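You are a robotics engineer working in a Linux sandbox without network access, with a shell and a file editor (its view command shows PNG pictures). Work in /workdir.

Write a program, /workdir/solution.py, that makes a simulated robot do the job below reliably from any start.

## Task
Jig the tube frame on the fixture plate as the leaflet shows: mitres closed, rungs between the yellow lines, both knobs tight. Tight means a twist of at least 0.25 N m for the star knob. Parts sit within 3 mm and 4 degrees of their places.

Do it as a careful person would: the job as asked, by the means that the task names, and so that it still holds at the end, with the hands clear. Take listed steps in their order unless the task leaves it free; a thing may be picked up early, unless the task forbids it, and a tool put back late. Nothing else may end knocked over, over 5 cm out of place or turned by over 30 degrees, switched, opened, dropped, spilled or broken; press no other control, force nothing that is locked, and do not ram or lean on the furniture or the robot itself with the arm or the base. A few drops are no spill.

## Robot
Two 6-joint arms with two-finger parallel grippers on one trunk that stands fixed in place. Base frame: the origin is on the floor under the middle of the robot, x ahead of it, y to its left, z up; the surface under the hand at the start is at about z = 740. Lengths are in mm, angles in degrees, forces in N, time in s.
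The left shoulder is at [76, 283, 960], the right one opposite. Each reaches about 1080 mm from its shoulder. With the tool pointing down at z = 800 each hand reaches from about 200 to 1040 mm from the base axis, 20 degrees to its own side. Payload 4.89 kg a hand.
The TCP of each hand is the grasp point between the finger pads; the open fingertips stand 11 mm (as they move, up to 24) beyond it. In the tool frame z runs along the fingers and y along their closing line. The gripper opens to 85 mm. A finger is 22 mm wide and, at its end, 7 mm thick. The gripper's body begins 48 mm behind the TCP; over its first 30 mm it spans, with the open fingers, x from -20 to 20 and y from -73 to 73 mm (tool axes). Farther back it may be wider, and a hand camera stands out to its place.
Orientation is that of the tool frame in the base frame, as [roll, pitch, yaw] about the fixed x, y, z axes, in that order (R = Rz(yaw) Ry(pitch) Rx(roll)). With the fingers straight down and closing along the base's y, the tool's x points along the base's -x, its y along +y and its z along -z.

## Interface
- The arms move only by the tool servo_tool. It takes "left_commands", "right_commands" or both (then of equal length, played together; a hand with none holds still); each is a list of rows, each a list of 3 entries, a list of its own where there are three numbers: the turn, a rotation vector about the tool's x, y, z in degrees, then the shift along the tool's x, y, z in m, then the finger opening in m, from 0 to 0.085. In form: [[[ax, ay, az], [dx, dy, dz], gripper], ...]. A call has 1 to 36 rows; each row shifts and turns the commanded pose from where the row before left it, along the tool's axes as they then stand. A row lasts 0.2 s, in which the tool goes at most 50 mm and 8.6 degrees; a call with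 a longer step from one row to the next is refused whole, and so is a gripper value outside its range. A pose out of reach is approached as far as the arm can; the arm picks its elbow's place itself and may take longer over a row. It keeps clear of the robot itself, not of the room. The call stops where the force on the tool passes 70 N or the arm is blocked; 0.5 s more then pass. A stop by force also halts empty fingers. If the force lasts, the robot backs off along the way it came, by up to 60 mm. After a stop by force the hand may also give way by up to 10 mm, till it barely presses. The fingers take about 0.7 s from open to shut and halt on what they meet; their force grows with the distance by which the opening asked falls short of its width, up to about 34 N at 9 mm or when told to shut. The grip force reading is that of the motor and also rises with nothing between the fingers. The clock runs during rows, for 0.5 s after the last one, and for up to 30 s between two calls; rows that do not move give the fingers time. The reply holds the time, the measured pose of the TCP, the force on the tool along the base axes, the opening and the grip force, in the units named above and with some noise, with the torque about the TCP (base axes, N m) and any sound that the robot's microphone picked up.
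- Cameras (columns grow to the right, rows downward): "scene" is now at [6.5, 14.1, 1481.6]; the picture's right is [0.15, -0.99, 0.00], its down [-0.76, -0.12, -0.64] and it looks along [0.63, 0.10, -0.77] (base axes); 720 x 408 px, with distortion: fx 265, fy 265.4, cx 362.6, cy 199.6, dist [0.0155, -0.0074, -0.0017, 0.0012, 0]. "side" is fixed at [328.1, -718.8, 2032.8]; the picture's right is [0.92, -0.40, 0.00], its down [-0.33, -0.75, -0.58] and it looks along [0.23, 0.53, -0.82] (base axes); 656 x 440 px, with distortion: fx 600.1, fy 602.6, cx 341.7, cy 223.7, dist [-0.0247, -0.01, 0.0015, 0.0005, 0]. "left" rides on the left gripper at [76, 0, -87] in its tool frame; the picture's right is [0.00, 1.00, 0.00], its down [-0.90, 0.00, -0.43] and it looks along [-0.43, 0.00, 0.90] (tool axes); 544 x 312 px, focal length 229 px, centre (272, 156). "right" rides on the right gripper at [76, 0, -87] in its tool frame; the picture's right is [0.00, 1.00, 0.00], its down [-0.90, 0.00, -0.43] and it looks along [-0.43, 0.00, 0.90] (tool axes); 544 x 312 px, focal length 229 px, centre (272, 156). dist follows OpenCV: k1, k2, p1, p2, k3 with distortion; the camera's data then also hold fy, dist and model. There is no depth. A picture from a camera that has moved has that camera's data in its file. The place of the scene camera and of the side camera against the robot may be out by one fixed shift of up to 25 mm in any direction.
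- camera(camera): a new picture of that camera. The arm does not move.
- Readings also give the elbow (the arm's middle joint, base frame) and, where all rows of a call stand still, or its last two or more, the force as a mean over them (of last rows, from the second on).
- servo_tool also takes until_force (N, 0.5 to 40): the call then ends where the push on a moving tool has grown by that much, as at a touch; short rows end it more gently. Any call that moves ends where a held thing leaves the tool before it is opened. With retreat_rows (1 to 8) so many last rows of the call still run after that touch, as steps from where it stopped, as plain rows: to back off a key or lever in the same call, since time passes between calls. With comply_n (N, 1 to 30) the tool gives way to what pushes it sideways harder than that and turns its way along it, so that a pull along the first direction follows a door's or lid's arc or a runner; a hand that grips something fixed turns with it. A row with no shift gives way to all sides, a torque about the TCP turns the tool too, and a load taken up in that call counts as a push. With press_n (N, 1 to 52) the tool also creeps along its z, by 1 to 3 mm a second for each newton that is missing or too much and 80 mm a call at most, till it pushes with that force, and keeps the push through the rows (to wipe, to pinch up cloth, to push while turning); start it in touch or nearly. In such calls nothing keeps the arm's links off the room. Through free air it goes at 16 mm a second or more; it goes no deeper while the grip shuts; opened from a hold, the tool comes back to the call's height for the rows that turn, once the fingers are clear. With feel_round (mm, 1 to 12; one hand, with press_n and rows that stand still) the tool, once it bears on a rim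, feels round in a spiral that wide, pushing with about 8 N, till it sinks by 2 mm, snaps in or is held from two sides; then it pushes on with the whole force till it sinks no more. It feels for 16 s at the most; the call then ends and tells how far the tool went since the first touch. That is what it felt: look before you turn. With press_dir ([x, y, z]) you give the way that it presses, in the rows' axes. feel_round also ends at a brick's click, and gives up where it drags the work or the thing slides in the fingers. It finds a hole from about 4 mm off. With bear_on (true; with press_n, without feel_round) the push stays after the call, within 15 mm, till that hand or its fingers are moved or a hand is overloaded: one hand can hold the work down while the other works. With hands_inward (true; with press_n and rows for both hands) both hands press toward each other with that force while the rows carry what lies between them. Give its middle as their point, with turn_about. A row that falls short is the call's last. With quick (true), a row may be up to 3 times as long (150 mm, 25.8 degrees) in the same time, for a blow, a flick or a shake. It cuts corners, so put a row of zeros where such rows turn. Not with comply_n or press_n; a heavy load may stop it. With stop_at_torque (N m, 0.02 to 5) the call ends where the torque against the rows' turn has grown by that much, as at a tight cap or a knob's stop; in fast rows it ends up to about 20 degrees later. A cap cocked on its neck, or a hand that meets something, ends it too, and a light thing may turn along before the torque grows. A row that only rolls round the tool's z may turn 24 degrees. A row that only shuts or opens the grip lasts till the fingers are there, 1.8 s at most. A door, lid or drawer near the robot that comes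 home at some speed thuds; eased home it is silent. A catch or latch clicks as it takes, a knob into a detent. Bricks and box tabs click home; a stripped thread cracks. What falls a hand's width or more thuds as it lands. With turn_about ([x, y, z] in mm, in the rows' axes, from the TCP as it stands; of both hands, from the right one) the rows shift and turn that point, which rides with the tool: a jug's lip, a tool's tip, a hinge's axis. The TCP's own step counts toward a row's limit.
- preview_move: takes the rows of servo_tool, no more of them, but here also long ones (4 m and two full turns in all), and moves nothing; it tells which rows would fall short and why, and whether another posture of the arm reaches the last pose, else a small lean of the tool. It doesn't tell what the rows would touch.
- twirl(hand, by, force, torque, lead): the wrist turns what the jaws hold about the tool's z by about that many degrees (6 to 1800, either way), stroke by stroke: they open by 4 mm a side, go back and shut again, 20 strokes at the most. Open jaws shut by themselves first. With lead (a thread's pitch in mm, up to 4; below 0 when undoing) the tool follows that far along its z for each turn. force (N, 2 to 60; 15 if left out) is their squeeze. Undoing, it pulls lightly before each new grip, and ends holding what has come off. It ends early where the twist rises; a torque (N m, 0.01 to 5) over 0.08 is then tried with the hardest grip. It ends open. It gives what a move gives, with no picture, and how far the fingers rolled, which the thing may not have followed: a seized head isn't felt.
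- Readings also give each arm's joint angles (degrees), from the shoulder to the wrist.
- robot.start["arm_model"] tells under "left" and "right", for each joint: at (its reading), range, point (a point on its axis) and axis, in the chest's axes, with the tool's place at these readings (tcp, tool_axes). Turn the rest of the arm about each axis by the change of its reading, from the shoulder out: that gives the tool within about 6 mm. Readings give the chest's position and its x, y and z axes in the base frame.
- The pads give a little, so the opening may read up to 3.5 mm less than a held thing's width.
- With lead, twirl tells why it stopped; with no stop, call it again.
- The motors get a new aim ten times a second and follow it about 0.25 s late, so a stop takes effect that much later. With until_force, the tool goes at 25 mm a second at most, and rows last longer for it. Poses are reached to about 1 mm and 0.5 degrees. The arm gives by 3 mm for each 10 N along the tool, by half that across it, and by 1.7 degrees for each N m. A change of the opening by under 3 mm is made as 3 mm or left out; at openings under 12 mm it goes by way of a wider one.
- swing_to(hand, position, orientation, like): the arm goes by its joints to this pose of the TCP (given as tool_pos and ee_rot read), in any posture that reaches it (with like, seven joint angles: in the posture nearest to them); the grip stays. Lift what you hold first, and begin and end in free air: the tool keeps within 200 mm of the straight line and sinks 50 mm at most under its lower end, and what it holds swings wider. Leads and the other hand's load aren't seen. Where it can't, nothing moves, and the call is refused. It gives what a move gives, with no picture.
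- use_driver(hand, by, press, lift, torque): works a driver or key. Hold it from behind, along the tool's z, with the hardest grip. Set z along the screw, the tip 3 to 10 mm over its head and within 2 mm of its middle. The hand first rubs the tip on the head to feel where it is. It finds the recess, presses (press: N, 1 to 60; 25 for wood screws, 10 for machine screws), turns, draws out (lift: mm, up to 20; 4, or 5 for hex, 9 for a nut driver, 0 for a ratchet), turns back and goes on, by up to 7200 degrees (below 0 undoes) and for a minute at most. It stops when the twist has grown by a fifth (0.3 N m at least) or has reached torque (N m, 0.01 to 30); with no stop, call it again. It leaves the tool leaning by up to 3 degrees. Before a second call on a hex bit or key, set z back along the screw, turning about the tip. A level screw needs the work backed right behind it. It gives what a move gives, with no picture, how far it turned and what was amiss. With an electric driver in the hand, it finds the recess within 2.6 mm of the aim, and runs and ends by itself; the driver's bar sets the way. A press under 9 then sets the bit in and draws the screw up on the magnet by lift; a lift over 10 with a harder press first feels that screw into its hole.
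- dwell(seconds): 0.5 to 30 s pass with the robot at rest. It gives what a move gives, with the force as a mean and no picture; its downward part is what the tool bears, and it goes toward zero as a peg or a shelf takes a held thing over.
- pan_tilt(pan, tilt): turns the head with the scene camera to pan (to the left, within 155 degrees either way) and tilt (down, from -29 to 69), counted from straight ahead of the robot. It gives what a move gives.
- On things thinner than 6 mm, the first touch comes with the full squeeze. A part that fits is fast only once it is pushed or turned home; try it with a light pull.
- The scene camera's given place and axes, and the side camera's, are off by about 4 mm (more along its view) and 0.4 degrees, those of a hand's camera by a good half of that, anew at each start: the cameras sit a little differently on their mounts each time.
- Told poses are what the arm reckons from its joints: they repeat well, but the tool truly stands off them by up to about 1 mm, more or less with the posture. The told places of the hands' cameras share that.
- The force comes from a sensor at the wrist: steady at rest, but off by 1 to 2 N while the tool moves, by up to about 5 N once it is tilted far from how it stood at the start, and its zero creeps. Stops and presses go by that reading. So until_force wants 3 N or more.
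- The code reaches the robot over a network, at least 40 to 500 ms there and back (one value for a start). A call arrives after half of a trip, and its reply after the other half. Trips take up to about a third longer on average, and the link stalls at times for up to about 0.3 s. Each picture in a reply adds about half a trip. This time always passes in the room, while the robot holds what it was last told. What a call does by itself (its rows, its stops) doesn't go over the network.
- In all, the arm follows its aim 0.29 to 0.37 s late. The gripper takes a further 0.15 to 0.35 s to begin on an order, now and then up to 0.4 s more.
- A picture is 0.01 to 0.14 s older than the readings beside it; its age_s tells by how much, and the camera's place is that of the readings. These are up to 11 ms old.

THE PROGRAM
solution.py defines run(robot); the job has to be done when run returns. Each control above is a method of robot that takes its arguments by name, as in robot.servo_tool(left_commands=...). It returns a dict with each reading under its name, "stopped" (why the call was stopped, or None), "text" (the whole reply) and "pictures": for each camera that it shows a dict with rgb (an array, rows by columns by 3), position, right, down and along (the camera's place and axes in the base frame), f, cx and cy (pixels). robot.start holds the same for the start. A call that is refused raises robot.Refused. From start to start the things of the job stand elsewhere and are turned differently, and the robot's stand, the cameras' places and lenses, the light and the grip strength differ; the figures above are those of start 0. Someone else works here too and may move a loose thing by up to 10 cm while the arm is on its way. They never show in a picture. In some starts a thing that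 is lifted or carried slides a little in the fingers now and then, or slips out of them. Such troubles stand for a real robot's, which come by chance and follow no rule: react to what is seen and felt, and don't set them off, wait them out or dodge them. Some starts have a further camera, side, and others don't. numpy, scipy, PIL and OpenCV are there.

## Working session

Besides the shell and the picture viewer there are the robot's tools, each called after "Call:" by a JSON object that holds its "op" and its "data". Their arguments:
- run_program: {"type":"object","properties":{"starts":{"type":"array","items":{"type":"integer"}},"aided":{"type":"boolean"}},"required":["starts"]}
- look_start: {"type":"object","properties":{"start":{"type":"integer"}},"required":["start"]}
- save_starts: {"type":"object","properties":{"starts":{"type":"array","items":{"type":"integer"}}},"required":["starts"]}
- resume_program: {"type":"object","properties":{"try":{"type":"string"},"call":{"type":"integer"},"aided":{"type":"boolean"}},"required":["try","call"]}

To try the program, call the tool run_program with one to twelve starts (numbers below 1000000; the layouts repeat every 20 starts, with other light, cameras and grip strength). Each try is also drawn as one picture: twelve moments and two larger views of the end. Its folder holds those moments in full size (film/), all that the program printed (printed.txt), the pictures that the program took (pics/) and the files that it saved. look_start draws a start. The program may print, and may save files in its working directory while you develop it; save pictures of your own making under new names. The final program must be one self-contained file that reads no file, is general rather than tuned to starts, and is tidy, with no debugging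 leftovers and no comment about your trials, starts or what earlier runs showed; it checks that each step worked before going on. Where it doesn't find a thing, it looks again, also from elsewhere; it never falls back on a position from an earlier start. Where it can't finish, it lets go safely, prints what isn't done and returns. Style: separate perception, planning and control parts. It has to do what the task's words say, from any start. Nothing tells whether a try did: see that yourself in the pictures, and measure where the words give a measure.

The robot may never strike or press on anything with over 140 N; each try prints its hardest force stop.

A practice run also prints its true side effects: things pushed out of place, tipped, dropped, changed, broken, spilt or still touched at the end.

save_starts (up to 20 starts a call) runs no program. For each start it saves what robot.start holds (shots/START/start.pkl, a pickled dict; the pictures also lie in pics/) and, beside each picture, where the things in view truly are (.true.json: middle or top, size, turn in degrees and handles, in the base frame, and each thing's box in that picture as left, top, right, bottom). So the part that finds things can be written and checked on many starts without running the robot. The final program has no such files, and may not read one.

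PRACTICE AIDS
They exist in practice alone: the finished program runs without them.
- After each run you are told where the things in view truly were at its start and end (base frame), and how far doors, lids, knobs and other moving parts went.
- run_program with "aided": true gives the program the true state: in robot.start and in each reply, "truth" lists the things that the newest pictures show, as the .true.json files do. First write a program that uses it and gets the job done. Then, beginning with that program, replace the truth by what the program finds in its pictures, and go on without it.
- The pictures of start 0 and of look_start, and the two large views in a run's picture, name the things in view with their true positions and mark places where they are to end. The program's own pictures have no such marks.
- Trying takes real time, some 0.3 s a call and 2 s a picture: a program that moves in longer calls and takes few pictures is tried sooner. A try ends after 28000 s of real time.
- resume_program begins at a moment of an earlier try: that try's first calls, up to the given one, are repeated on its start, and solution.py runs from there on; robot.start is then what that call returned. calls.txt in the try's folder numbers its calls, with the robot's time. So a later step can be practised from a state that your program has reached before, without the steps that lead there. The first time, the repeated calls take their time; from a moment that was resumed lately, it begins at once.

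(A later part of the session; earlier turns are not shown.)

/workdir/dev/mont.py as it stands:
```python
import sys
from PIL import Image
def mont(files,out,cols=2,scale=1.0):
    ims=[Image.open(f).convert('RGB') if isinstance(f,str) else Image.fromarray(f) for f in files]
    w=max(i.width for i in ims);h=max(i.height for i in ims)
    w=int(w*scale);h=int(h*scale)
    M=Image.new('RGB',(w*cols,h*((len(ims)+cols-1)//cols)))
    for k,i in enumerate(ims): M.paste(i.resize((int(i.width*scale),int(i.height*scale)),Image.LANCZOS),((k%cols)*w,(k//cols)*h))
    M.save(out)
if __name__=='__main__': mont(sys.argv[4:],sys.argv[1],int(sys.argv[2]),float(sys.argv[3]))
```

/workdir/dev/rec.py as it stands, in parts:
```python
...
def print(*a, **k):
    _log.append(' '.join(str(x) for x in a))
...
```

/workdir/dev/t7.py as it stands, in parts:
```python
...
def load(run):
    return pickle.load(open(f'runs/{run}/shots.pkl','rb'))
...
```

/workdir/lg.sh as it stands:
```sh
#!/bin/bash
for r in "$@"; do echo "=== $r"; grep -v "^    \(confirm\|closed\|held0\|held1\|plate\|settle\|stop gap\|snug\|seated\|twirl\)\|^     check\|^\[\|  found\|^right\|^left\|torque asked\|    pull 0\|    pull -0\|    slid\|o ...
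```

```bash
cd /workdir && cat src/5_control.py src/6_job.py
```

```text
# =============================================================================
# Control: one arm with its gripper and camera
# =============================================================================

MAX_ROWS = 36
FULL_OPENING = 85.0
KNOB_TORQUE = 0.45
KNOB_LEAD = 1.5


class Trouble(Exception):
    """A step didn't work out; the job looks again and tries anew."""


class Stuck(Exception):
    """The job can't go on."""


class Arm:
    """Moves one arm by absolute poses, and keeps its latest readings and what it holds."""

    def __init__(self, robot, hand):
        self.robot, self.hand = robot, hand
        self.kinematics = Kinematics(robot.start, hand)
        self.mount, self.wood = np.zeros(7), None
        self.part = self.in_hand = self.grip_width = None
        self.opening = FULL_OPENING
        self._read(robot.start)
        self.command = self.pose

    def _read(self, reply):
        self.pose = shift(*reply[self.hand + "_tool_pos"])
        self.pose[:3, :3] = Rotation.from_euler("xyz", reply[self.hand + "_ee_rot"], degrees=True).as_matrix()
        self.width, self.stopped = reply[self.hand + "_width"], reply["stopped"]
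        self.force, self.torque, self.text = np.array(reply[self.hand + "_force"]), np.array(reply[self.hand + "_wrist_torque"]), reply["text"]  # DBG
        if self.stopped:
            self.command = self.pose
        if self.part:
            self.part.pose = self.pose @ self.in_hand
            if "left the tool" in (self.stopped or "") or self.width < self.grip_width - 7:
                name, self.part = self.part.shape.name, None
                raise Trouble(f"the {name} has left the fingers")

    def play(self, poses, **guard):
        """Send one row for each pose. Returns whether the guard ended them; any other stop is a trouble."""
        for first in range(0, len(poses), MAX_ROWS):
            rows, command = [], self.command
            for pose in poses[first:first + MAX_ROWS]:
                twist = pose_twist(inverse(command) @ pose).round(5)
                rows.append([twist[3:].tolist(), (twist[:3] / 1000).tolist(), self.opening / 1000])
                command = pose
            reply = self.robot.servo_tool(**{self.hand + "_commands": rows}, **guard)
            self.command = command
            self._read(reply)
            if self.stopped and not guard:
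                raise Trouble(self.stopped)
            if self.stopped:
                return True
        return False

    def move(self, *goals, step=45.0, rest=0, **guard):
        """Go through the goals on straight lines, then stand still for some rows."""
        poses = [self.command]
        for goal in goals:
            poses += self.kinematics.line(poses[-1], goal, step)
        return self.play(poses[1:] + poses[-1:] * rest, **guard)

    def arrive(self, *goals, step=45.0):
        """Go through the goals and see that the last one is reached; on a long way small errors add up."""
        self.move(*goals, step=step, rest=1)
        for _ in range(2):
            error = pose_twist(inverse(self.pose) @ goals[-1])
            if np.linalg.norm(error[:3]) < 5 and np.linalg.norm(error[3:]) < 2.5:
                return
            print("    short", error)  # DBG
            self.command = self.pose
            self.move(goals[-1], rest=1, until_force=15)
        self.command = self.pose
        raise Trouble("the arm has fallen short")

    def settle(self, goal):
        """Go to the goal, then take out the error that the readings show, in the arm's smallest steps."""
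        self.move(goal, step=20, rest=1)
        for gain in (1.0, 0.9, 0.75, 0.65):
            along = np.round((goal - self.pose)[:3, 3] * 0.95 * gain)
            about = np.round(pose_twist(goal @ inverse(self.pose))[3:] * 1.7 * gain) / 2
            if along.any() or about.any():
                print("    settle by", (goal - self.pose)[:3, 3], pose_twist(goal @ inverse(self.pose))[3:])  # DBG
                point = self.command[:3, 3]
                self.move(shift(*(point + along)) @ turn(about, 1.0) @ shift(*-point) @ self.command, rest=1)
        print("    settle", (goal - self.pose)[:3, 3], pose_twist(goal @ inverse(self.pose))[3:])  # DBG

    def push(self, offset, force, step=4.0):
        """Shift by the offset until the force is met. Returns whether it was met."""
        return self.move(shift(*offset) @ self.command, step=step, until_force=force)

    def feel_for_hole(self):
        """Feel round under a light push; then turn the held part back to how it stood."""
        before = self.part.pose
        self.play([self.command] * 2, press_n=8, feel_round=2)
        self.command = self.pose
        self.move(shift(*(self.part.pose - before)[:3, 3]) @ before @ inverse(self.in_hand), until_force=12)

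    def wipe(self, offset, force):
        """Shift by the offset while pressing straight down."""
        down = inverse(self.command)[:3, :3] @ -Z
        self.move(shift(*offset) @ self.command, step=6, press_n=force, press_dir=down.tolist())
        self.command = self.pose

    def rise(self, height):
        self.move(self.kinematics.within_reach(raised(self.command, height)), rest=1)

    def set_opening(self, opening):
        self.opening = opening
        self.play([self.command])

    def release(self):
        """Open the fingers a little and draw them back from the part."""
        self.part = None
        self.set_opening(self.grip_width + 9)
        self.move(self.command @ shift(z=-30), self.kinematics.within_reach(backed_off(self.command)), rest=1)

    def start_thread(self):
        """Give the held knob a short turn on its stud. Returns whether it then withstands a light pull."""
        self.move(raised(self.command, -0.7) @ turn(Z, 32), rest=1, stop_at_torque=KNOB_TORQUE)
        down, height = self.command, self.pose[2, 3]
        self.move(raised(down, 5), rest=2)
        print("    pull %.1f" % (self.pose[2, 3] - height), self.force)  # DBG
        if self.pose[2, 3] - height > 1.5:
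            return False
        self.move(raised(down, 1))
        return True

    def screw_down(self):
        """Turn the knob on with a full grip. Returns whether the twist has reached the tightening torque."""
        slid = self.in_hand[2, 3] + GRIPS[KNOB].depth - tip_reach(self.grip_width)
        print("    slid %.1f" % slid)  # DBG
        self.part = None
        if slid > 2:
            self.set_opening(self.grip_width + 9)
            self.move(self.command @ shift(z=slid))
        for _ in range(5):
            self._read(self.robot.twirl(hand=self.hand, by=1800, lead=KNOB_LEAD, torque=KNOB_TORQUE))
            self.command, self.opening = self.pose, self.width
            print('    twirl', self.pose[:3, 3], self.text.split('fingers rolled')[-1].replace('\n', ' '))  # DBG
            if self.stopped:
                return "torque asked" in self.stopped
        return False

    def look(self):
        reply = self.robot.camera(camera=self.hand)
        if self.hand + "_tool_pos" in reply:
            self._read(reply)
        view = View(reply["pictures"][self.hand], self.pose, self.width, self.wood)
        view.correct(self.mount)
        self.wood = view.wood
        return view


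# =============================================================================
# The job
# =============================================================================

# Viewpoints of the left camera as (x, y, z, yaw, pitch) from what it looks at; the right one's are mirrored.
PLATE_VIEWS = ((-60, 40, 310, 0, -8), (-40, 130, 220, -80, 0), (-190, 60, 170, 0, 15), (-60, -10, 230, 80, -15))
TABLE_VIEWS = ((110, 120, 300, 0, 0), (60, 330, 320, -90, -12), (40, 520, 320, -90, -12), (-170, 330, 320, 0, -12),
               (140, 380, 320, 0, -5))
SPARE_VIEWS = ((-260, 60, 300, 0, -12), (-260, 460, 300, 0, -12), (-20, 480, 300, 60, -5), (60, 220, 280, 0, 8))
CLOSE_VIEWS = ((-40, 0, 290, 0, -8), (-150, 0, 230, 0, 12), (-30, 110, 240, -75, 5), (-30, -90, 240, 70, 0))
HEAD_TURNS = ((0, 45), (30, 45), (-30, 45))
MOST_STEPS = 70


class Job:
    """Runs the steps, checks each of them, and looks again where one has failed."""

    def __init__(self, robot):
        self.robot = robot
        self.arms = {hand: Arm(robot, hand) for hand in HANDS}
        self.bench = Bench()
        self.planner = Planner(self.bench, {hand: arm.kinematics for hand, arm in self.arms.items()})
        self.step, self.frame_checked = None, False

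    # ----- Getting about

    def travel(self, arm, goal):
        route = self.planner.route(arm.hand, arm.command, goal, max(arm.width, arm.opening), arm.part, arm.in_hand)
        if route is None:
            raise Trouble("there is no free way")
        arm.arrive(*(route if arm.part else route[::2] + route[-2:]), step=26 if arm.part else 49)

    def park(self, arm):
        rest = hand_pose((350, SIDE[arm.hand] * 680, 1060), 0)
        if np.linalg.norm((arm.pose - rest)[:3, 3]) > 10:
            arm.opening = FULL_OPENING
            self.travel(arm, rest)

    def use(self, hand):
        """The arm of this hand, with the other one out of its way."""
        for arm in self.arms.values():
            if arm.hand != hand:
                self.park(arm)
        return self.arms[hand]

    # ----- Looking

    def tour(self, hand, centre, viewpoints):
        """A picture from each of the viewpoints that the hand can get to."""
        arm, side, views = self.use(hand), SIDE[hand], []
        arm.opening = FULL_OPENING
        for x, y, z, yaw, pitch in viewpoints:
            pose = arm.kinematics.within_reach(camera_pose(centre + (x, side * y, z), side * yaw, pitch))
            try:
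                self.travel(arm, pose)
            except Trouble as trouble:
                print(f"On the way to a viewpoint: {trouble}.")
            else:
                views.append(arm.look())
        return views

    def find_plate(self):
        """The plate's pose: roughly from the head, turned elsewhere if need be, then from a hand."""
        for head in (None,) + HEAD_TURNS:
            if head:
                self.robot.pan_tilt(pan=head[0], tilt=head[1])
            plate = guess_plate([View(self.robot.camera(camera="scene")["pictures"]["scene"])], (700, 0), 500)
            if plate is not None:
                plate = measure_plate(self.tour(HANDS[0], plate[:3, 3], PLATE_VIEWS[:1]), plate[:3, 3])
            if plate is not None:
                return plate
        raise Stuck("the fixture plate isn't in sight")

    def survey(self):
        """Calibrate the hand cameras on the plate, and find the leaflet and the parts."""
        for arm in self.arms.values():
            self.park(arm)
        plate, views = self.find_plate(), []
        for hand, arm in self.arms.items():
            close = self.tour(hand, plate[:3, 3], PLATE_VIEWS)
            if len(close) < 3:
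                raise Trouble("there are too few views of the plate")
            arm.mount, plate = calibrate(close, plate)
            print(hand, arm.mount, plate[:3, 3])  # DBG
            views += close + self.tour(hand, plate[:3, 3], TABLE_VIEWS)
        leaflet = find_leaflet(views, plate)
        for hand in HANDS:
            if leaflet is None:
                leaflet = find_leaflet(views + self.tour(hand, plate[:3, 3], SPARE_VIEWS), plate)
        self.bench.furnish(plate, leaflet)
        find_missing_parts(self.bench, views, apply(plate, (50, 0, 0)), 580, fallen=False)

    def review(self, hand, point, lost=None, reach=220):
        """Look closely around a point and bring the bench up to date there; a lost part is sought afresh."""
        self.bench.lose(lost)
        centre = np.r_[point[:2], TABLE_Z]
        if SIDE[hand] * centre[1] < -170:
            hand = next(other for other in HANDS if other != hand)
        update_bench(self.bench, self.tour(hand, centre, CLOSE_VIEWS), centre, reach)

    def search(self):
        """Look over the whole table and bring the bench up to date."""
        centre = self.bench.plate[:3, 3]
        for hand in HANDS:
            views = self.tour(hand, centre, PLATE_VIEWS[:2] + TABLE_VIEWS + SPARE_VIEWS)
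            update_bench(self.bench, views, centre + (0, SIDE[hand] * 280, 0), 460)

    # ----- Handling

    def take(self, arm, leg):
        """Measure the part from just above it, grip it and see that it is in the fingers."""
        part, grasp = leg.part, leg.grasp
        arm.opening = grasp.opening
        self.travel(arm, backed_off(part.pose @ grasp.tool))
        fit = refit(part.shape, part.pose, [arm.look()], self.bench.solids(part))
        print("    confirm", pose_twist(inverse(part.pose) @ fit.pose)[[0, 1, 5]], "s%.2f w%.2f n%d" % fit[1:])  # DBG
        if not is_sure(part.shape, fit):
            raise Trouble(f"the {part.shape.name} isn't where it was")
        part.pose = fit.pose
        tool = part.pose @ grasp.tool
        above = tool @ shift(z=-30)
        if not self.planner.has_room(tool, (grasp.opening,), part, 1.0):
            raise Trouble("there is no room for the fingers")
        arm.move(above, rest=1)
        try:
            if arm.move(tool @ inverse(arm.pose) @ arm.command, step=5, until_force=6):
                print("    met", pose_twist(inverse(tool) @ arm.pose), arm.force, arm.torque)  # DBG
                if (inverse(tool) @ arm.pose)[2, 3] < -3:
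                    raise Trouble("the fingers met something")
                arm.move(raised(arm.command, 2))
            arm.set_opening(0)
            print("    closed w%.1f" % arm.width, arm.force, arm.torque, pose_twist(inverse(tool) @ arm.pose))  # DBG
            if abs(arm.width - grasp.width) > 4:
                raise Trouble("the grip missed")
            view = arm.look()
            fits = [fit_held(part.shape, inverse(hold), view) for hold in (grasp.held, grasp.tool)]
            for fit in fits[:1]: print("    held0", pose_twist(inverse(arm.pose) @ fit.pose @ grasp.held), "s%.2f w%.2f n%d" % fit[1:])  # DBG
            if max(fit.support for fit in fits) < 0.5:
                raise Trouble(f"the {part.shape.name} isn't held as planned")
        except Trouble:
            arm.set_opening(grasp.opening)
            arm.move(above)
            raise
        arm.part, arm.in_hand, arm.grip_width = part, inverse(grasp.held), grasp.width

    def aim(self, arm, leg):
        """Hover over the place and measure part and plate in one picture. Returns the target as seen there."""
        shape = leg.part.shape
        tool = leg.target @ inverse(arm.in_hand)
        droop = leg.target[2, 3] - shape.height - apply(tool, carried_skin(shape, arm.in_hand))[:, 2].min()
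        ahead = -unit(tool[:3, 0] * (1, 1, 0)) * (35 if shape.tone == "steel" else 0)
        self.travel(arm, shift(*ahead) @ raised(tool, WAYS_IN[shape][0][2] + 8 + droop))
        view = arm.look()
        fit = fit_held(shape, arm.in_hand, view)
        print("    held1", pose_twist(inverse(view.tool) @ fit.pose @ leg.grasp.held), "s%.2f w%.2f n%d" % fit[1:], "w%.1f" % arm.width, arm.force, arm.torque)  # DBG
        if not is_sure(shape, fit):
            raise Trouble(f"the {shape.name} has shifted in the fingers")
        arm.in_hand, leg.part.pose = inverse(view.tool) @ fit.pose, fit.pose
        if not self.planner.can_seat(leg, arm.in_hand):
            raise Trouble(f"the {shape.name} needs a new grip")
        plate = register_plate(view, self.bench.plate, self.bench.solids_of_parts().grown(1.0))
        print("    plate", pose_twist(inverse(self.bench.plate) @ plate.pose), "s%.2f w%.2f n%d" % plate[1:])  # DBG
        return plate.pose @ inverse(self.bench.plate) @ leg.target if is_sure(PLATE, plate) else leg.target

    def lower(self, arm, target):
        """Bring the held part into its fit by touch. Returns whether it has gone down all the way."""
        shape, hold = arm.part.shape, inverse(arm.in_hand)
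        first, *others = [pose @ hold for pose in way_in(shape, target)]
        arm.move(raised(first, 8), step=20)
        arm.settle(first)
        lag = arm.command @ inverse(first)
        if others and arm.move(*[lag @ pose for pose in others], step=2, until_force=12):
            print("    way in blocked", pose_twist(inverse(target) @ arm.part.pose), arm.force, arm.torque)  # DBG
            return False

        def gap():
            return (arm.pose - target @ hold)[2, 3]

        arm.push(-(gap() + 4) * Z, 5, step=2)
        print("    stop gap %.1f" % gap(), pose_twist(inverse(target) @ arm.part.pose), arm.force, arm.torque)  # DBG
        if 2.5 < gap() < WAYS_IN[shape][0][2] - 5.5 and shape in (BAR, STOP):
            arm.push(-(gap() + 4) * Z, 14, step=2)
            print("    again gap %.1f" % gap(), pose_twist(inverse(target) @ arm.part.pose), arm.force, arm.torque)  # DBG
        if gap() > 2.5 and shape in (BAR, STOP):
            arm.feel_for_hole()
            print('    feel', [l for l in arm.text.split('\n') if not l.startswith(('left', 'right', 'chest', 'head', 'clock'))])  # DBG
            arm.push(-(gap() + 4) * Z, 5, step=2)
            print("    stop gap %.1f" % gap(), pose_twist(inverse(target) @ arm.part.pose), arm.force, arm.torque)  # DBG
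        return gap() < 12 and arm.start_thread() if shape is KNOB else gap() < 2.5

    def seat(self, arm, leg):
        shape = leg.part.shape
        for nudge in NUDGES:
            target = self.aim(arm, leg)
            if self.lower(arm, target @ shift(*nudge)):
                if shape in SNUG:
                    across = SNUG[shape] - (inverse(target) @ leg.part.pose)[1, 3]
                    arm.push(across * target[:3, 1] + 0.6 * Z, 4, step=1)
                    print("    snug", pose_twist(inverse(target) @ leg.part.pose), arm.force, arm.torque)  # DBG
                return
        raise Trouble(f"the {shape.name} doesn't go in")

    def set_down(self, arm, spot):
        """Stand the held part on the table by touch and let it go."""
        part = arm.part
        self.travel(arm, raised(spot, 20) @ inverse(arm.in_hand))
        arm.push(-26 * Z, 5)
        if tilt_of(spot) > 5:
            arm.move(raised(arm.command, 2))
        arm.release()
        part.pose = spot

    def transfer(self, arm, leg):
        """Take a part to a spot on the table or to its place, and see that it stays there."""
        part = leg.part
        self.take(arm, leg)
        if leg.place is None:
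            self.set_down(arm, leg.target)
            if tilt_of(leg.target) > 5:
                self.review(arm.hand, part.middle, part)
            return
        if not (self.bench.on_stud(part, leg.place) and arm.start_thread()):
            self.seat(arm, leg)
        if part.shape is KNOB:
            part.tight = arm.screw_down()
            arm.rise(LOOK_HEIGHT)
        else:
            arm.release()
        part.pose, view = leg.target, arm.look()
        tie_to_plate(self.bench, view)
        fit = fit_known(self.bench, part, [view])
        print("    seated", pose_twist(inverse(part.pose) @ fit.pose)[[0, 1, 5]], "s%.2f w%.2f n%d" % fit[1:])  # DBG
        if fit.support > 0.55:
            part.pose = fit.pose
            self.bench.note_seated()
        if part.place is None:
            raise Trouble("it needs a closer look")

    def drag(self, arm, drag):
        """Slide a part over the table under the fingertips, and find it again."""
        arm.opening = 0
        self.travel(arm, raised(drag.tool, 25))
        if not arm.push(-31 * Z, 4) or (arm.pose - drag.tool)[2, 3] > 6:
            raise Trouble(f"the {drag.part.shape.name} isn't under the fingertips")
        start = arm.pose
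        arm.wipe(drag.offset, 5)
        drag.part.pose = shift(*(arm.pose - start)[:2, 3]) @ drag.part.pose
        arm.rise(LOOK_HEIGHT)
        self.review(arm.hand, drag.part.middle)

    def let_go(self, arm):
        """Set down what the hand still holds, and take the hand up and away."""
        try:
            spot = arm.part and self.planner.resting_spot(arm.part, arm.hand, arm.in_hand, arm.grip_width)
            if spot is not None:
                self.set_down(arm, spot)
        except Trouble as trouble:
            print(f"While setting it down: {trouble}.")
        if arm.part:
            arm.push((TABLE_Z - apply(arm.part.pose, arm.part.shape.corners)[:, 2].min()) * Z, 5)
            arm.release()
        if arm.pose[2, 3] < TABLE_Z + 160:
            arm.rise(TABLE_Z + 170 - arm.pose[2, 3])

    # ----- The steps in their order

    def recover(self):
        """After a step that has failed: free the hand, and look where the part was last known to be."""
        arm, part = self.arms[self.step.hand], self.step.part
        self.let_go(arm)
        self.review(arm.hand, part.middle, None if part.tight else part)
        self.step = None

    def advance(self, place):
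        """Do one step toward filling the place."""
        if self.bench.missing(place.shape):
            self.search()
        step = self.planner.next_step(place)
        if step is None:
            self.search()
            step = self.planner.next_step(place)
        if step is None:
            raise Stuck(f"no {place.shape.name} can be found and gripped")
        arm, self.step = self.use(step.hand), step
        print("[%d] %s: %s" % (self.robot.n, place.name, step.hand), ("direct" if step.place else "stage") + " cost %.1f" % step.cost if isinstance(step, Leg) else "drag %s" % step.offset, step.part.middle.round())  # DBG
        (self.transfer if isinstance(step, Leg) else self.drag)(arm, step)
        self.step = None

    def work(self):
        """Fill the places in the leaflet's order. The frame is checked as a whole before it is clamped."""
        for _ in range(MOST_STEPS):
            try:
                if self.bench.plate is None:
                    self.survey()
                if self.step:
                    self.recover()
                places = self.bench.open_places()
                if not places:
                    return
                if places[0].shape is BAR and not self.frame_checked:
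                    self.review(HANDS[1], self.bench.plate[:3, 3], reach=180)
                    self.frame_checked = True
                else:
                    self.frame_checked = places[0].shape in (BAR, KNOB)
                    self.advance(places[0])
            except (Trouble, self.robot.Refused) as trouble:
                print(f"Looking again, as {trouble}.")
                print("  TROUBLE", self.robot.n, self.step and (self.step.part.shape.name, self.step.part.middle.round()))  # DBG
                if isinstance(self.step, Leg):
                    self.planner.note_failure(self.step)

    def withdraw(self):
        """Leave both hands empty and clear of the table."""
        for arm, action in product(self.arms.values(), (self.let_go, self.park)):
            try:
                action(arm)
            except (Trouble, self.robot.Refused) as trouble:
                print(f"While withdrawing: {trouble}.")


def run(robot):
    job = Job(robot)
    try:
        job.work()
    except Stuck as reason:
        print(f"Stopped, as {reason}.")
    job.withdraw()
    undone = [place.name for place in job.bench.open_places()]
    print("Not done: " + ", ".join(undone) if undone else "The frame is jigged and both knobs are tight.")
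```

```bash
cd /workdir && cat dev/rec.py dev/t_drop.py dev/t7.py dev/t10.py dev/resume.py dev/ed.py dev/show.py; ls runs
```

```text
# ---- development only
import pickle as _pickle, time as _time
_log = []
def print(*a, **k):
    _log.append(' '.join(str(x) for x in a))
class _Rec:
    def __init__(s, robot):
        s.r = robot; s.start = robot.start; s.Refused = robot.Refused; s.n = 0; s.last = dict(robot.start); s.shots = []
    def __getattr__(s, name):
        def call(**kw):
            rep = getattr(s.r, name)(**kw); s.n += 1
            s.last.update({k: v for k, v in rep.items() if k != 'pictures'})
            if name == 'camera':
                d = {k: v for k, v in s.last.items() if k not in ('pictures', 'arm_model', 'text')}
                d.update(call=s.n, camera=kw['camera'], picture=rep['pictures'][kw['camera']], note=_note[0], truth=rep.get('truth'))
                s.shots.append(d)
            elif rep.get('stopped') and 'as much as was asked' not in rep['stopped']:
                print('   [%d] %s stopped: %s' % (s.n, name, rep['stopped'][:150]))
            for line in rep['text'].split('\n'):
                if 'sound' in line or 'heard' in line or 'short' in line: print('   [%d] %s' % (s.n, line[:200]))
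            return rep
        return call
_note = [None]
_run = run
def run(robot):
    global _rec
    np.set_printoptions(precision=2, suppress=True, linewidth=200)
    _rec = _Rec(robot)
    try:
        _run(_rec)
    except BaseException:
        import traceback; print(traceback.format_exc()); raise
    finally:
        _flush()
        _pickle.dump({'start': robot.start, 'shots': _rec.shots, 'states': _states}, open('shots.pkl', 'wb'))
_fit_shape = fit_shape
def fit_shape(shape, pose, views, others, spread, frame=None, coarse=(), **kw):
    kw["coarse"] = coarse
    fit = _fit_shape(shape, pose, views, others, spread, frame, **kw)
    if len(views) == 1 and hasattr(views[0], '_shot'):
        d = views[0]._shot
        d.setdefault('fits', []).append((shape.name, fit.pose))
        d.setdefault('inputs', []).append((shape.name, pose, others.blocks, spread, frame, kw))
    return fit
_look = Arm.look
def _look2(self):
    view = _look(self); view._shot = _rec.shots[-1]; view._shot['mount'] = self.mount; view._shot['wood'] = view.wood
    return view
Arm.look = _look2
_states = {}
_furnish = Bench.furnish
def _furnish2(self, plate, leaflet):
    self.leaflet_pose = leaflet; _furnish(self, plate, leaflet)
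Bench.furnish = _furnish2
def _snap(self):
    return dict(mounts={h: a.mount for h, a in self.arms.items()}, woods={h: a.wood for h, a in self.arms.items()},
                plate=self.bench.plate, leaflet=self.bench.leaflet_pose,
                parts=[(p.shape.name, p.pose, p.place and p.place.name) for p in self.bench.parts])
_advance = Job.advance
def _advance2(self, place):
    _states[_rec.n] = _snap(self); _flush()
    return _advance(self, place)
Job.advance = _advance2
_review = Job.review
def _review2(self, hand, point, lost=None, reach=220):
    self.bench.lose(lost)
    n = _rec.n; _states[n] = dict(_snap(self), review=(hand, point))
    _review(self, hand, point, None, reach)
    _states[n]['end'] = _rec.n; _states[n]['truth'] = [t for d in _rec.shots if d['call'] > n for t in d['truth'] or []]; _flush()
    for t in _rec.last.get('truth') or []:
        if lost and t['name'].split()[-1] == lost.shape.name.split()[-1] and np.hypot(*(np.array(t['centre'][:2]) - point[:2])) < 200: print('       true', t['name'], t['centre'], t['yaw'], t.get('tilt'))
Job.review = _review2
def _flush():
    import resource
    open('log.txt', 'w').write('\n'.join(_log) + '\nrss %d cpu %d\n' % (resource.getrusage(0).ru_maxrss // 1024, _time.process_time()))
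def _restore(state):
    def survey(self):
        for h, a in self.arms.items():
            a.mount, a.wood, a.opening = state['mounts'][h], state['woods'][h], min(85, a.width)
        self.bench.furnish(state['plate'], state['leaflet'])
        for name, pose, place in state['parts']:
            part = Part(next(s for s in PART_SHAPES if s.name == name), pose)
            part.place = next((p for p in PLACES if p.name == place), None)
            self.bench.parts.append(part)
        if 'review' in state: self.review(*state['review'])
    Job.survey = survey

_rng = [None]; _drops = Counter(); HARD = False
_travel = Job.travel
def _travel2(self, arm, goal):
    if _rng[0] is None: _rng[0] = np.random.default_rng(int(abs(self.robot.start['left_tool_pos'][0] + self.robot.start['right_tool_pos'][1]) * 1000 + self.robot.start['pictures']['scene']['rgb'].sum()))
    rng = _rng[0]
    if arm.part and _drops[arm.part.shape.name] < 2 and rng.random() < 0.5:
        _drops[arm.part.shape.name] += 1
        route = self.planner.route(arm.hand, arm.command, goal, max(arm.width, arm.opening), arm.part, arm.in_hand)
        if route:
            cut = max(2, int(len(route) * rng.uniform(0.3, 1.0)))
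            arm.move(*route[:cut], step=26)
            if HARD:
                arm.move(raised(arm.command, 20 + 0.5 * arm.part.shape.radius)); c = arm.command[:3, 3]
                arm.move(shift(*c) @ turn(heading(rng.uniform(0, 360)), rng.uniform(20, 45)) @ shift(*-c) @ arm.command)
            name = arm.part.shape.name; print('  DROP', name, arm.part.middle.round())
            arm.part = None; arm.opening = min(85, arm.grip_width + 25)
            if HARD: arm.play([arm.command] * 3)
            else: arm.move(*(route[cut:cut + 2] or route[-1:]), step=26, rest=2)
            raise Trouble(f"the {name} has been dropped on purpose")
    return _travel(self, arm, goal)
Job.travel = _travel2
# offline: replay reviews of a run.  t7.py run [calls]
from off import *
import sol_lib as S
def load(run):
    return pickle.load(open(f'runs/{run}/shots.pkl','rb'))
def bench_from(st):
    b=Bench(); b.furnish(st['plate'],st['leaflet'])
    for name,pose,place in st['parts']:
        p=Part(next(s for s in PART_SHAPES if s.name==name),pose); p.place=next((q for q in PLACES if q.name==place),None); b.parts.append(p)
    return b
def views_of(D,n,k=4):
    V=[]
    for d in [d for d in D['shots'] if d['call']>n][:k]:
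        v=mkview(d,d['wood']); v.correct(d['mount']); V.append(v)
    return V,[t for d in D['shots'] if n<d['call']<=V[-1].call for t in d['truth']]
if __name__=='__main__':
  run=sys.argv[1]; D=load(run); calls=[int(c) for c in sys.argv[2:]]; S.VERBOSE=len(calls)==1; ims=[]
  for n,st in D['states'].items():
    if 'review' not in st or (calls and n not in calls): continue
    b=bench_from(st); point=st['review'][1]; V,T=views_of(D,n)
    if not any(b.missing(s) for s in PART_SHAPES): b.parts.remove(min(b.parts,key=lambda p:np.linalg.norm(p.middle-point)))
    for v in V: tie_to_plate(b,v)
    for sh in filter(b.missing,PART_SHAPES):
        t=time.time(); f=find_fallen(sh,b,V,np.r_[point[:2],740],220)
        known=[p.middle for p in b.parts if p.shape is sh]
        tt={tuple(x['centre'])+(x['tilt'],) for x in T if x['name']==NAMES[sh] and all(np.linalg.norm(k-x['centre'])>8 for k in known)}
        print(run,n,sh.name,f and (apply(f.pose,sh.middle).round(),round(tilt_of(f.pose)),'s%.2f e%.2f n%d'%f[1:]),'true',tt,'%.0fs'%(time.time()-t),flush=True)
        if calls: ims+=[draw(v,[(sh,f.pose)] if f else [],1.5) for v in V]
  if ims: mont(ims,'pics/a.png',2)
# offline: review then plan.  t10.py run call
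from t7 import *
run,n=sys.argv[1],int(sys.argv[2]); D=load(run); st=D['states'][n]; b=bench_from(st)
if 'review' in st:
    V,T=views_of(D,n); update_bench(b,V,np.r_[st['review'][1][:2],740],220)
P=Planner(b,{h:Kinematics(D['start'],h) for h in HANDS})
for k in range(4):
    t=time.time(); place=b.open_places()[0]; s=P.next_step(place)
    if s is None: print('NONE',time.time()-t); break
    if isinstance(s,Drag): print('drag',s.offset); s.part.pose=shift(*s.offset)@s.part.pose; continue
    print(place.name,s.hand,'from',s.part.middle,round(tilt_of(s.part.pose)),'tool tilt',180-tilt_of(s.part.pose@s.grasp.tool),'to',apply(s.target,s.part.shape.middle),round(tilt_of(s.target)),180-tilt_of(s.target@s.grasp.held),s.place and 'SEAT','cost %.1f'%s.cost,'%.1fs'%(time.time()-t))
    if s.place: break
    s.part.pose=s.target
import sys,pickle,base64,subprocess
run,call=sys.argv[1],int(sys.argv[2])
subprocess.run(['./build.sh','dev']+sys.argv[3:])
D=pickle.load(open(f'runs/{run}/shots.pkl','rb')); print(sorted(D['states']))
open('solution.py','a').write('import base64\n_restore(_pickle.loads(base64.b64decode(%r)))\n'%base64.b64encode(pickle.dumps(D['states'][call])))
def sub(path, *pairs):
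    s=open(path).read()
    for a,b in pairs:
        if isinstance(a,tuple):
            i=s.index(a[0]); j=s.index(a[1],i) if a[1] else len(s); s=s[:i]+b+s[j:]
        else:
            assert a in s,(path,a); s=s.replace(a,b)
    open(path,'w').write(s)
from off import *
# show.py run call call ... -> pics/a.png
run=sys.argv[1]; D=pickle.load(open(f'runs/{run}/shots.pkl','rb'))
calls=[int(c) for c in sys.argv[3:]]
if not calls: print([(d['call'],d['camera'][0]) for d in D['shots']]); sys.exit()
k=float(sys.argv[2]); ims=[]
for c in calls:
    d=min(D['shots'],key=lambda d:abs(d['call']-c)); v=mkview(d)
    if 'mount' in d: v.correct(d['mount'])
    items=[({s.name:s for s in list(PART_SHAPES)+[PLATE]}[n],p) for n,p in d.get('fits',[])]
    im=draw(v,items,k); cv2.putText(im,str(d['call']),(5,20),0,.7,(255,255,0),2); ims.append(im)
mont(ims,'pics/a.png',max(1,min(len(ims),int(1700/(544*k)))))
002_start1
003_start18
004_start18
005_start18
006_start10
006_start15
006_start16
006_start17
006_start5
006_start7
007_start0
008_start0
009_start0
010_start0
011_start1
011_start2
011_start3
011_start4
011_start5
011_start6
012_start0
013_start15
013_start3
013_start4
013_start7
013_start8
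013_start9
014_start10
014_start11
014_start15
014_start4
015_start12
015_start13
015_start14
015_start16
015_start17
015_start4
016_start17
017_start17
018_start17
019_start4
020_start4
021_start0
021_start1
021_start18
021_start19
```

```bash
cd /workdir && ./lg.sh 021_start18 | tail -60; cat dev/off.py
```

```text
=== 021_start18
   [50] servo_tool stopped: stopped in row 12 (right hand): the held thing left the tool; the commanded pose is now the measured one
Looking again, as the corner stop has left the fingers.
       true corner stop [480.0, -199.0, 756.0] 72.0 0
       true corner stop [573.0, -342.0, 756.0] -161.0 0
       true corner stop [715.0, -259.0, 756.0] 19.0 0
  DROP corner stop [ 522. -181.  799.]
       true corner stop [518.0, -179.0, 756.0] 107.0 0
       true corner stop [573.0, -342.0, 756.0] -161.0 0
   [101] servo_tool stopped: stopped in row 7 (right hand): the held thing left the tool; the commanded pose is now the measured one
Looking again, as the corner stop has left the fingers.
       true corner stop [600.0, -150.0, 766.0] -180.0 0
       true corner stop [609.0, -306.0, 756.0] -147.0 0
       true corner stop [715.0, -259.0, 756.0] 19.0 0
       true corner stop [677.0, -461.0, 756.0] 50.0 0
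  DROP long tube [741. 146. 840.]
       true long mitred tube [688.0, 247.0, 752.0] 4.0 0
       true long mitred tube [726.0, 131.0, 791.0] 79.0 6
    short [ 2.17 -1.73 -4.26  0.19 -0.    0.1 ]
  fallen long tube [726.3 130.8 790.6] tilt 6.3 s0.97 w0.98 n983
    short [ 0.33  1.63 -4.79  0.4  -0.4   0.1 ]
  DROP rung [715. -30. 820.]
  fallen rung [701.6 -36.7 787.9] tilt 18.8 s0.97 w1.00 n464
       true square-cut rung [701.0, -36.0, 788.0] 54.0 17
  DROP rung [710. -51. 833.]
       true square-cut rung [691.0, -64.0, 788.0] -22.0 13
  fallen rung [691.3 -63.9 787.6] tilt 13.5 s0.99 w1.00 n482
  DROP clamp bar [ 749. -122.  837.]
  fallen clamp bar [ 744.5 -122.9  792.6] tilt 0.6 s0.95 w1.00 n544
       true red clamp bar [744.0, -123.0, 793.0] 144.0 0
  DROP clamp bar [795.  89. 828.]
  fallen clamp bar [791.6  80.3 778.5] tilt 27.5 s1.00 w1.00 n675
       true red clamp bar [791.0, 81.0, 779.0] -43.0 27
  DROP star knob [ 763. -110.  831.]
  fallen star knob [706.3  75.4 777.8] tilt 32.8 s0.76 w1.00 n43
       true star knob [753.0, -66.0, 807.0] 0.0 90
       true star knob [675.0, -100.0, 812.0] -150.0 0
  fallen star knob [711.3  75.5 777.5] tilt 43.1 s0.82 w1.00 n68
Stopped, as no star knob can be found and gripped.
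Not done: left star knob
rss 363 cpu 117
import sys,pickle,json,glob,time; sys.path.insert(0,'dev'); sys.path.insert(0,'.')
import numpy as np, cv2
np.set_printoptions(precision=2,suppress=True,linewidth=200)
src=''.join(open(f).read() for f in sorted(glob.glob('src/[0-9]*.py')))
open('/tmp/sol_lib.py','w').write(src); sys.path.insert(0,'/tmp')
from sol_lib import *
import sol_lib as S
from mont import mont
def mkview(d,wood=None):
    h=d['camera']
    if h not in HANDS: return View(d['picture'])
    T=shift(*d[h+'_tool_pos']); T[:3,:3]=Rotation.from_euler('xyz',d[h+'_ee_rot'],degrees=True).as_matrix()
    v=View(d['picture'],T,d[h+'_width'],wood); v.hand=h; v.call=d['call']; return v
def truth(s):
    T={}
    for f in glob.glob(f'shots/{s%20}/pics/*.true.json'):
        for t in json.load(open(f))['things']: T[(t['name'],tuple(t['centre']))]=t
    return list(T.values())
NAMES={STOP:'corner stop',LONG:'long mitred tube',SHORT:'short mitred tube',RUNG:'square-cut rung',BAR:'red clamp bar',KNOB:'star knob'}
def draw(v,items,k=2,others=Solids(),gamma=1):
    im=cv2.resize(v.rgb,None,fx=k,fy=k,interpolation=cv2.INTER_CUBIC)
    if gamma!=1: im=(255*(im/255.)**gamma).astype(np.uint8)
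    for sh,p in items:
        ch,_,_=edge_choice(v,sh,p,False); P=apply(p,sh.points); ch=ch&v.shows(P)
        ch[ch]=~(sh.solids.grown(-.4).moved(p)+others+v.fingers.grown(1)).hide(v.eye,P[ch])
        for u in v.project(P[ch]): cv2.circle(im,(int(round((u[0]+.5)*k-.5)),int(round((u[1]+.5)*k-.5))),0 if k<3 else 1,(0,255,0),-1)
    return im
```

```bash
cd /workdir && ./lg.sh 021_start1 | head -150 | cut -c1-200
```

```text
=== 021_start1
  DROP corner stop [ 723. -290.  813.]
  fallen corner stop [ 667.1 -253.5  776.8] tilt 90.3 s0.83 w1.00 n388
       true corner stop [668.0, -253.0, 777.0] -163.0 90
       true corner stop [736.0, -313.0, 756.0] 79.0 0
  DROP corner stop [563. -45. 788.]
       true corner stop [553.0, -34.0, 756.0] 18.0 0
  DROP long tube [848. 122. 836.]
  fallen long tube [842.6 111.5 786.3] tilt 4.7 s0.96 w1.00 n1000
       true long mitred tube [843.0, 112.0, 787.0] 93.0 4
  DROP long tube [820. 222. 830.]
  fallen long tube [762.9 225.9 773.5] tilt 90.9 s0.76 w1.00 n937
       true long mitred tube [851.0, 51.0, 774.0] 90.0 0
       true long mitred tube [763.0, 225.0, 774.0] -67.0 90
Looking again, as the long tube isn't where it was.
  fallen long tube [763.1 226.  773.8] tilt 88.2 s0.77 w1.00 n987
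       true long mitred tube [851.0, 51.0, 774.0] 90.0 0
       true short mitred tube [730.0, 412.0, 752.0] 4.0 0
       true long mitred tube [763.0, 225.0, 774.0] -67.0 90
Looking again, as the long tube isn't where it was.
  fallen long tube [753.3 249.3 773.6] tilt 91.9 s0.77 w1.00 n848
       true long mitred tube [851.0, 51.0, 774.0] 90.0 0
       true short mitred tube [730.0, 412.0, 752.0] 4.0 0
       true long mitred tube [763.0, 225.0, 774.0] -67.0 90
Looking again, as the long tube isn't where it was.
  fallen long tube [753.4 249.1 773.6] tilt 91.9 s0.76 w1.00 n871
       true short mitred tube [730.0, 412.0, 752.0] 4.0 0
       true long mitred tube [763.0, 225.0, 774.0] -67.0 90
       true long mitred tube [546.0, -64.0, 757.0] 120.0 135
  fallen long tube [545.9 -63.6 756.7] tilt 46.9 s0.94 w1.00 n833
    short [ 2.3   4.13 -2.32  0.1   0.1   0.15]
  DROP short tube [802. -57. 847.]
  fallen short tube [ 774.7 -141.4  774.3] tilt 89.3 s0.81 w1.00 n579
       true long mitred tube [851.0, 51.0, 774.0] 90.0 0
       true short mitred tube [775.0, -141.0, 774.0] -72.0 90
       true long mitred tube [699.0, 51.0, 774.0] 90.0 180
  fallen short tube [570.6  -7.1 751.9] tilt 92.1 s1.00 w1.00 n624
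       true short mitred tube [571.0, -7.0, 752.0] -120.0 90
       true long mitred tube [699.0, 51.0, 774.0] 90.0 180
       true short mitred tube [567.0, -93.0, 752.0] -119.0 180
       true long mitred tube [699.0, 51.0, 774.0] 90.0 180
  DROP short tube [769. 389. 779.]
       true short mitred tube [769.0, 385.0, 752.0] -72.0 0
  DROP clamp bar [728.   7. 842.]
  fallen clamp bar [742.7  -1.6 793. ] tilt 0.5 s0.94 w1.00 n490
       true red clamp bar [743.0, -1.0, 793.0] -86.0 0
  DROP clamp bar [754. -18. 842.]
  fallen clamp bar [794.3  24.7 789.4] tilt 17.7 s0.99 w1.00 n635
       true red clamp bar [795.0, 25.0, 789.0] -44.0 18
       true red clamp bar [933.0, -79.0, 746.0] -96.0 0
  DROP rung [797. 102. 844.]
  fallen rung [774.   99.2 774. ] tilt 0.3 s1.00 w1.00 n464
       true square-cut rung [774.0, 100.0, 774.0] 136.0 90
       true square-cut rung [774.0, 1.0, 774.0] 0.0 0
  DROP rung [797.  99. 839.]
  fallen rung [799.3 115.2 789.2] tilt 14.1 s0.99 w1.00 n461
       true square-cut rung [800.0, 116.0, 790.0] 153.0 83
       true square-cut rung [774.0, 1.0, 774.0] 0.0 0
Looking again, as the rung doesn't go in.
       true square-cut rung [561.0, 2.0, 752.0] 180.0 90
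   [638] right hand out of reach, approached as far as the arm can: row 17 (row 17: joint 3 at its end (1 is at the shoulder); short by 11.0 mm and 0.0 degrees)
    short [-6.61  7.1  -0.73  0.2   0.3  -0.05]
   [639] right hand out of reach, approached as far as the arm can: row 1 (row 1: joint 3 at its end (1 is at the shoulder); short by 9.0 mm and 0.0 degrees)
    short [-6.71  7.3  -0.62  0.2   0.3  -0.05]
   [640] right hand out of reach, approached as far as the arm can: row 1 (row 1: joint 3 at its end (1 is at the shoulder); short by 9.0 mm and 0.0 degrees)
Looking again, as the arm has fallen short.
       true square-cut rung [560.0, 0.0, 752.0] -180.0 90
   [660] right hand out of reach, approached as far as the arm can: row 25 (row 25: joint 3 at its end (1 is at the shoulder); short by 12.0 mm and 0.0 degrees)
    short [-11.25   4.6    0.31  -0.1    0.     0.45]
   [661] right hand out of reach, approached as far as the arm can: row 1 (row 1: joint 3 at its end (1 is at the shoulder); short by 11.0 mm and 0.0 degrees)
    short [-10.14   4.31   0.34  -0.1    0.2    0.45]
   [662] right hand out of reach, approached as far as the arm can: row 1 (row 1: joint 3 at its end (1 is at the shoulder); short by 10.0 mm and 0.0 degrees)
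Looking again, as the arm has fallen short.
       true square-cut rung [560.0, 0.0, 752.0] -180.0 90
Looking again, as the rung needs a new grip.
       true square-cut rung [558.0, 0.0, 752.0] -180.0 90
   [738] right hand out of reach, approached as far as the arm can: row 17 (row 17: joint 3 at its end (1 is at the shoulder); short by 9.0 mm and 0.0 degrees)
    short [-10.62   4.05  -5.09  -0.1    0.     0.15]
   [739] right hand out of reach, approached as far as the arm can: row 1 (row 1: joint 3 at its end (1 is at the shoulder); short by 12.0 mm and 0.0 degrees)
    short [-10.62   4.15  -4.59  -0.1    0.     0.15]
   [740] right hand out of reach, approached as far as the arm can: row 1 (row 1: joint 3 at its end (1 is at the shoulder); short by 12.0 mm and 0.0 degrees)
Looking again, as the arm has fallen short.
       true square-cut rung [561.0, 1.0, 752.0] 180.0 90
Looking again, as the rung doesn't go in.
       true square-cut rung [563.0, -1.0, 752.0] -180.0 90
Looking again, as the rung needs a new grip.
       true square-cut rung [559.0, 0.0, 752.0] -180.0 90
   [879] right hand out of reach, approached as far as the arm can: row 25 (row 25: joint 3 at its end (1 is at the shoulder); short by 9.0 mm and 0.0 degrees)
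    short [-9.23  4.45  0.22  0.1   0.6   0.25]
   [880] right hand out of reach, approached as far as the arm can: row 1 (row 1: joint 3 at its end (1 is at the shoulder); short by 10.0 mm and 1.0 degrees)
    short [-8.4   4.7   0.51  0.1   0.6  -0.05]
   [881] right hand out of reach, approached as far as the arm can: row 1 (row 1: joint 3 at its end (1 is at the shoulder); short by 9.0 mm and 1.0 degrees)
Looking again, as the arm has fallen short.
       true square-cut rung [560.0, -1.0, 752.0] -180.0 90
   [901] right hand out of reach, approached as far as the arm can: row 17 (row 17: joint 3 at its end (1 is at the shoulder); short by 12.0 mm and 0.0 degrees)
    short [-10.2    5.82  -1.29  -0.    -0.    -0.15]
   [902] right hand out of reach, approached as far as the arm can: row 1 (row 1: joint 3 at its end (1 is at the shoulder); short by 11.0 mm and 0.0 degrees)
    short [-10.     4.82  -1.66   0.1    0.1   -0.15]
   [903] right hand out of reach, approached as far as the arm can: row 1 (row 1: joint 3 at its end (1 is at the shoulder); short by 11.0 mm and 0.0 degrees)
Looking again, as the arm has fallen short.
       true square-cut rung [561.0, 0.0, 752.0] -180.0 90
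Looking again, as the rung needs a new grip.
       true square-cut rung [561.0, -1.0, 752.0] -180.0 90
   [975] right hand out of reach, approached as far as the arm can: row 25 (row 25: joint 3 at its end (1 is at the shoulder); short by 10.0 mm and 0.0 degrees)
    short [-10.33   4.75  -1.48   0.1   -0.     0.25]
   [976] right hand out of reach, approached as far as the arm can: row 1 (row 1: joint 3 at its end (1 is at the shoulder); short by 11.0 mm and 0.0 degrees)
    short [-9.15  4.84 -1.96  0.1   0.1   0.35]
   [977] right hand out of reach, approached as far as the arm can: row 1 (row 1: joint 3 at its end (1 is at the shoulder); short by 10.0 mm and 0.0 degrees)
Looking again, as the arm has fallen short.
       true square-cut rung [559.0, 2.0, 752.0] 180.0 90
Looking again, as the rung doesn't go in.
       true square-cut rung [560.0, 1.0, 752.0] -180.0 90
   [1065] right hand out of reach, approached as far as the arm can: row 17 (row 17: joint 3 at its end (1 is at the shoulder); short by 10.0 mm and 0.0 degrees)
    short [-7.71  7.01 -3.45 -0.    0.3  -0.15]
   [1066] right hand out of reach, approached as far as the arm can: row 1 (row 1: joint 3 at its end (1 is at the shoulder); short by 10.0 mm and 0.0 degrees)
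    short [-7.31  6.91 -1.83 -0.    0.4  -0.15]
   [1067] right hand out of reach, approached as far as the arm can: row 1 (row 1: joint 3 at its end (1 is at the shoulder); short by 10.0 mm and 0.0 degrees)
Looking again, as the arm has fallen short.
       true square-cut rung [561.0, 0.0, 752.0] -180.0 90
Looking again, as the rung needs a new grip.
       true square-cut rung [563.0, 0.0, 752.0] -180.0 90
   [1151] right hand out of reach, approached as far as the arm can: row 25 (row 25: joint 3 at its end (1 is at the shoulder); short by 11.0 mm and 0.0 degrees)
    short [-9.51  4.15  2.88  0.2   0.3   0.15]
   [1152] right hand out of reach, approached as far as the arm can: row 1 (row 1: joint 3 at its end (1 is at the shoulder); short by 10.0 mm and 0.0 degrees)
    short [-9.92  4.36  1.96  0.2   0.2   0.15]
   [1153] right hand out of reach, approached as far as the arm can: row 1 (row 1: joint 3 at its end (1 is at the shoulder); short by 10.0 mm and 0.0 degrees)
Looking again, as the arm has fallen short.
       true square-cut rung [560.0, 1.0, 752.0] 180.0 90
Looking again, as the rung needs a new grip.
       true square-cut rung [559.0, 2.0, 752.0] 180.0 90
   [1227] right hand out of reach, approached as far as the arm can: row 17 (row 17: joint 3 at its end (1 is at the shoulder); short by 12.0 mm and 0.0 degrees)
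    short [-8.13  6.67  0.04  0.1   0.1   0.15]
   [1228] right hand out of reach, approached as far as the arm can: row 1 (row 1: joint 3 at its end (1 is at the shoulder); short by 10.0 mm and 0.0 degrees)
    short [-8.34  6.35  0.15  0.1   0.2   0.25]
   [1229] right hand out of reach, approached as far as the arm can: row 1 (row 1: joint 3 at its end (1 is at the shoulder); short by 10.0 mm and 0.0 degrees)
Looking again, as the arm has fallen short.
       true square-cut rung [558.0, 2.0, 752.0] 180.0 90
Looking again, as the rung needs a new grip.
       true square-cut rung [561.0, 0.0, 752.0] -180.0 90
   [1302] right hand out of reach, approached as far as the arm can: row 26 (row 26: joint 3 at its end (1 is at the shoulder); short by 13.0 mm and 0.0 degrees)
    short [-7.96  8.93 -2.12 -0.2  -0.   -0.35]
   [1303] right hand out of reach, approached as far as the arm can: row 1 (row 1: joint 3 at its end (1 is at the shoulder); short by 11.0 mm and 0.0 degrees)
    short [-7.86  9.03 -1.82 -0.2  -0.   -0.35]
   [1304] right hand out of reach, approached as far as the arm can: row 1 (row 1: joint 3 at its end (1 is at the shoulder); short by 11.0 mm and 0.0 degrees)
Looking again, as the arm has fallen short.
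       true square-cut rung [560.0, 0.0, 752.0] 180.0 90
Looking again, as the rung needs a new grip.
       true square-cut rung [557.0, 0.0, 752.0] 180.0 90
   [1381] right hand out of reach, approached as far as the arm can: row 17 (row 17: joint 3 at its end (1 is at the shoulder); short by 13.0 mm and 0.0 degrees)
    short [-9.12  7.47 -5.4  -0.   -0.1   0.15]
```

```bash
cd /workdir && grep -n "^\[" runs/021_start18/log.txt | tail -5; python3 - <<'E'
import pickle
D=pickle.load(open('runs/021_start18/shots.pkl','rb'))
print([(n,'review' in s) for n,s in D['states'].items()][-6:])
print([d['call'] for d in D['shots']][-40:])
E
```

```text
299:[431] right clamp bar: left direct cost 4.2 [ 744. -123.  793.]
308:[445] left clamp bar: left direct cost 0.2 [854.  85. 746.]
319:[462] left clamp bar: left direct cost 3.4 [792.  80. 779.]
329:[478] right star knob: right direct cost 0.0 [ 841. -365.  753.]
346:[499] left star knob: right direct cost 0.0 [ 835. -281.  753.]
[(454, True), (462, False), (477, False), (499, False), (508, True), (516, False)]
[456, 458, 460, 462, 464, 468, 470, 477, 480, 484, 486, 499, 501, 505, 510, 512, 514, 516, 518, 520, 522, 524, 526, 528, 530, 532, 534, 536, 538, 541, 543, 545, 547, 549, 551, 553, 555, 557, 559, 561]
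```

```bash
cd /workdir && python3 dev/t7.py 021_start18 508 | tail -40
```

```text
       try [723.  77. 775.] tilt 37 gap -4.0 s0.61 w1.00 n24
       try [725.  84. 783.] tilt 144 gap -5.2 s0.68 w1.00 n30
       try [778.  82. 770.] tilt 56 gap -5.9 s0.37 w0.80 n91
       try [784.  77. 778.] tilt 119 gap -5.3 s0.36 w0.56 n92
       try [709.  76. 778.] tilt 32 gap -1.1 s0.76 w1.00 n40
       try [708.  84. 784.] tilt 147 gap -5.9 s0.86 w1.00 n33
       try [781.  98. 754.] tilt 75 gap -6.1 s0.69 w1.00 n23
       try [785.  77. 780.] tilt 123 gap -5.1 s0.39 w0.71 n100
       try [700.  76. 776.] tilt 38 gap -2.3 s0.81 w1.00 n22
       try [696.  84. 784.] tilt 146 gap -5.8 s0.89 w1.00 n29
       try [724.  86. 781.] tilt 141 gap -5.6 s0.56 w1.00 n29
       try [723.  78. 774.] tilt 38 gap -3.6 s0.57 w1.00 n26
       try [707.  80. 786.] tilt 145 gap -5.7 s0.82 w1.00 n43
       try [708.  76. 776.] tilt 38 gap -2.1 s0.83 w1.00 n25
       try [711.  80. 774.] tilt 34 gap -3.5 s0.69 w1.00 n43
       try [711.  86. 782.] tilt 144 gap -5.0 s0.81 w1.00 n35
       try [704.  82. 782.] tilt 138 gap -5.1 s0.75 w1.00 n25
       try [706.  77. 775.] tilt 40 gap -3.3 s0.88 w1.00 n23
       try [716.  75. 777.] tilt 35 gap -1.8 s0.53 w1.00 n46
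       try [721.  85. 784.] tilt 147 gap -5.6 s0.89 w1.00 n32
       try [714.  76. 774.] tilt 43 gap -3.3 s1.00 w1.00 n17
       try [713.  83. 782.] tilt 138 gap -4.7 s0.79 w1.00 n26
       try [786.  80. 775.] tilt 123 gap -6.0 s0.39 w0.70 n100
       try [780.  93. 760.] tilt 53 gap -5.8 s0.47 w0.42 n68
       try [692.  75. 778.] tilt 31 gap -1.6 s0.37 w0.35 n32
       try [690.  81. 785.] tilt 146 gap -6.0 s0.69 w1.00 n38
       try [700.  81. 785.] tilt 143 gap -5.8 s0.88 w1.00 n28
       try [700.  76. 776.] tilt 37 gap -2.0 s0.71 w1.00 n23
       try [718.  91. 764.] tilt 50 gap -6.0 s0.83 w0.83 n18
       try [718.  99. 771.] tilt 130 gap -5.9 s0.83 w0.83 n18
       try [794. 112. 748.] tilt 73 gap -11.6 s0.42 w0.25 n27
       try [792.  98. 751.] tilt 116 gap -11.9 s0.70 w1.00 n29
021_start18 508 star knob (array([708.,  76., 776.]), 38, 's0.83 e1.00 n25') true {(753.0, -66.0, 807.0, 90)} 3s
```

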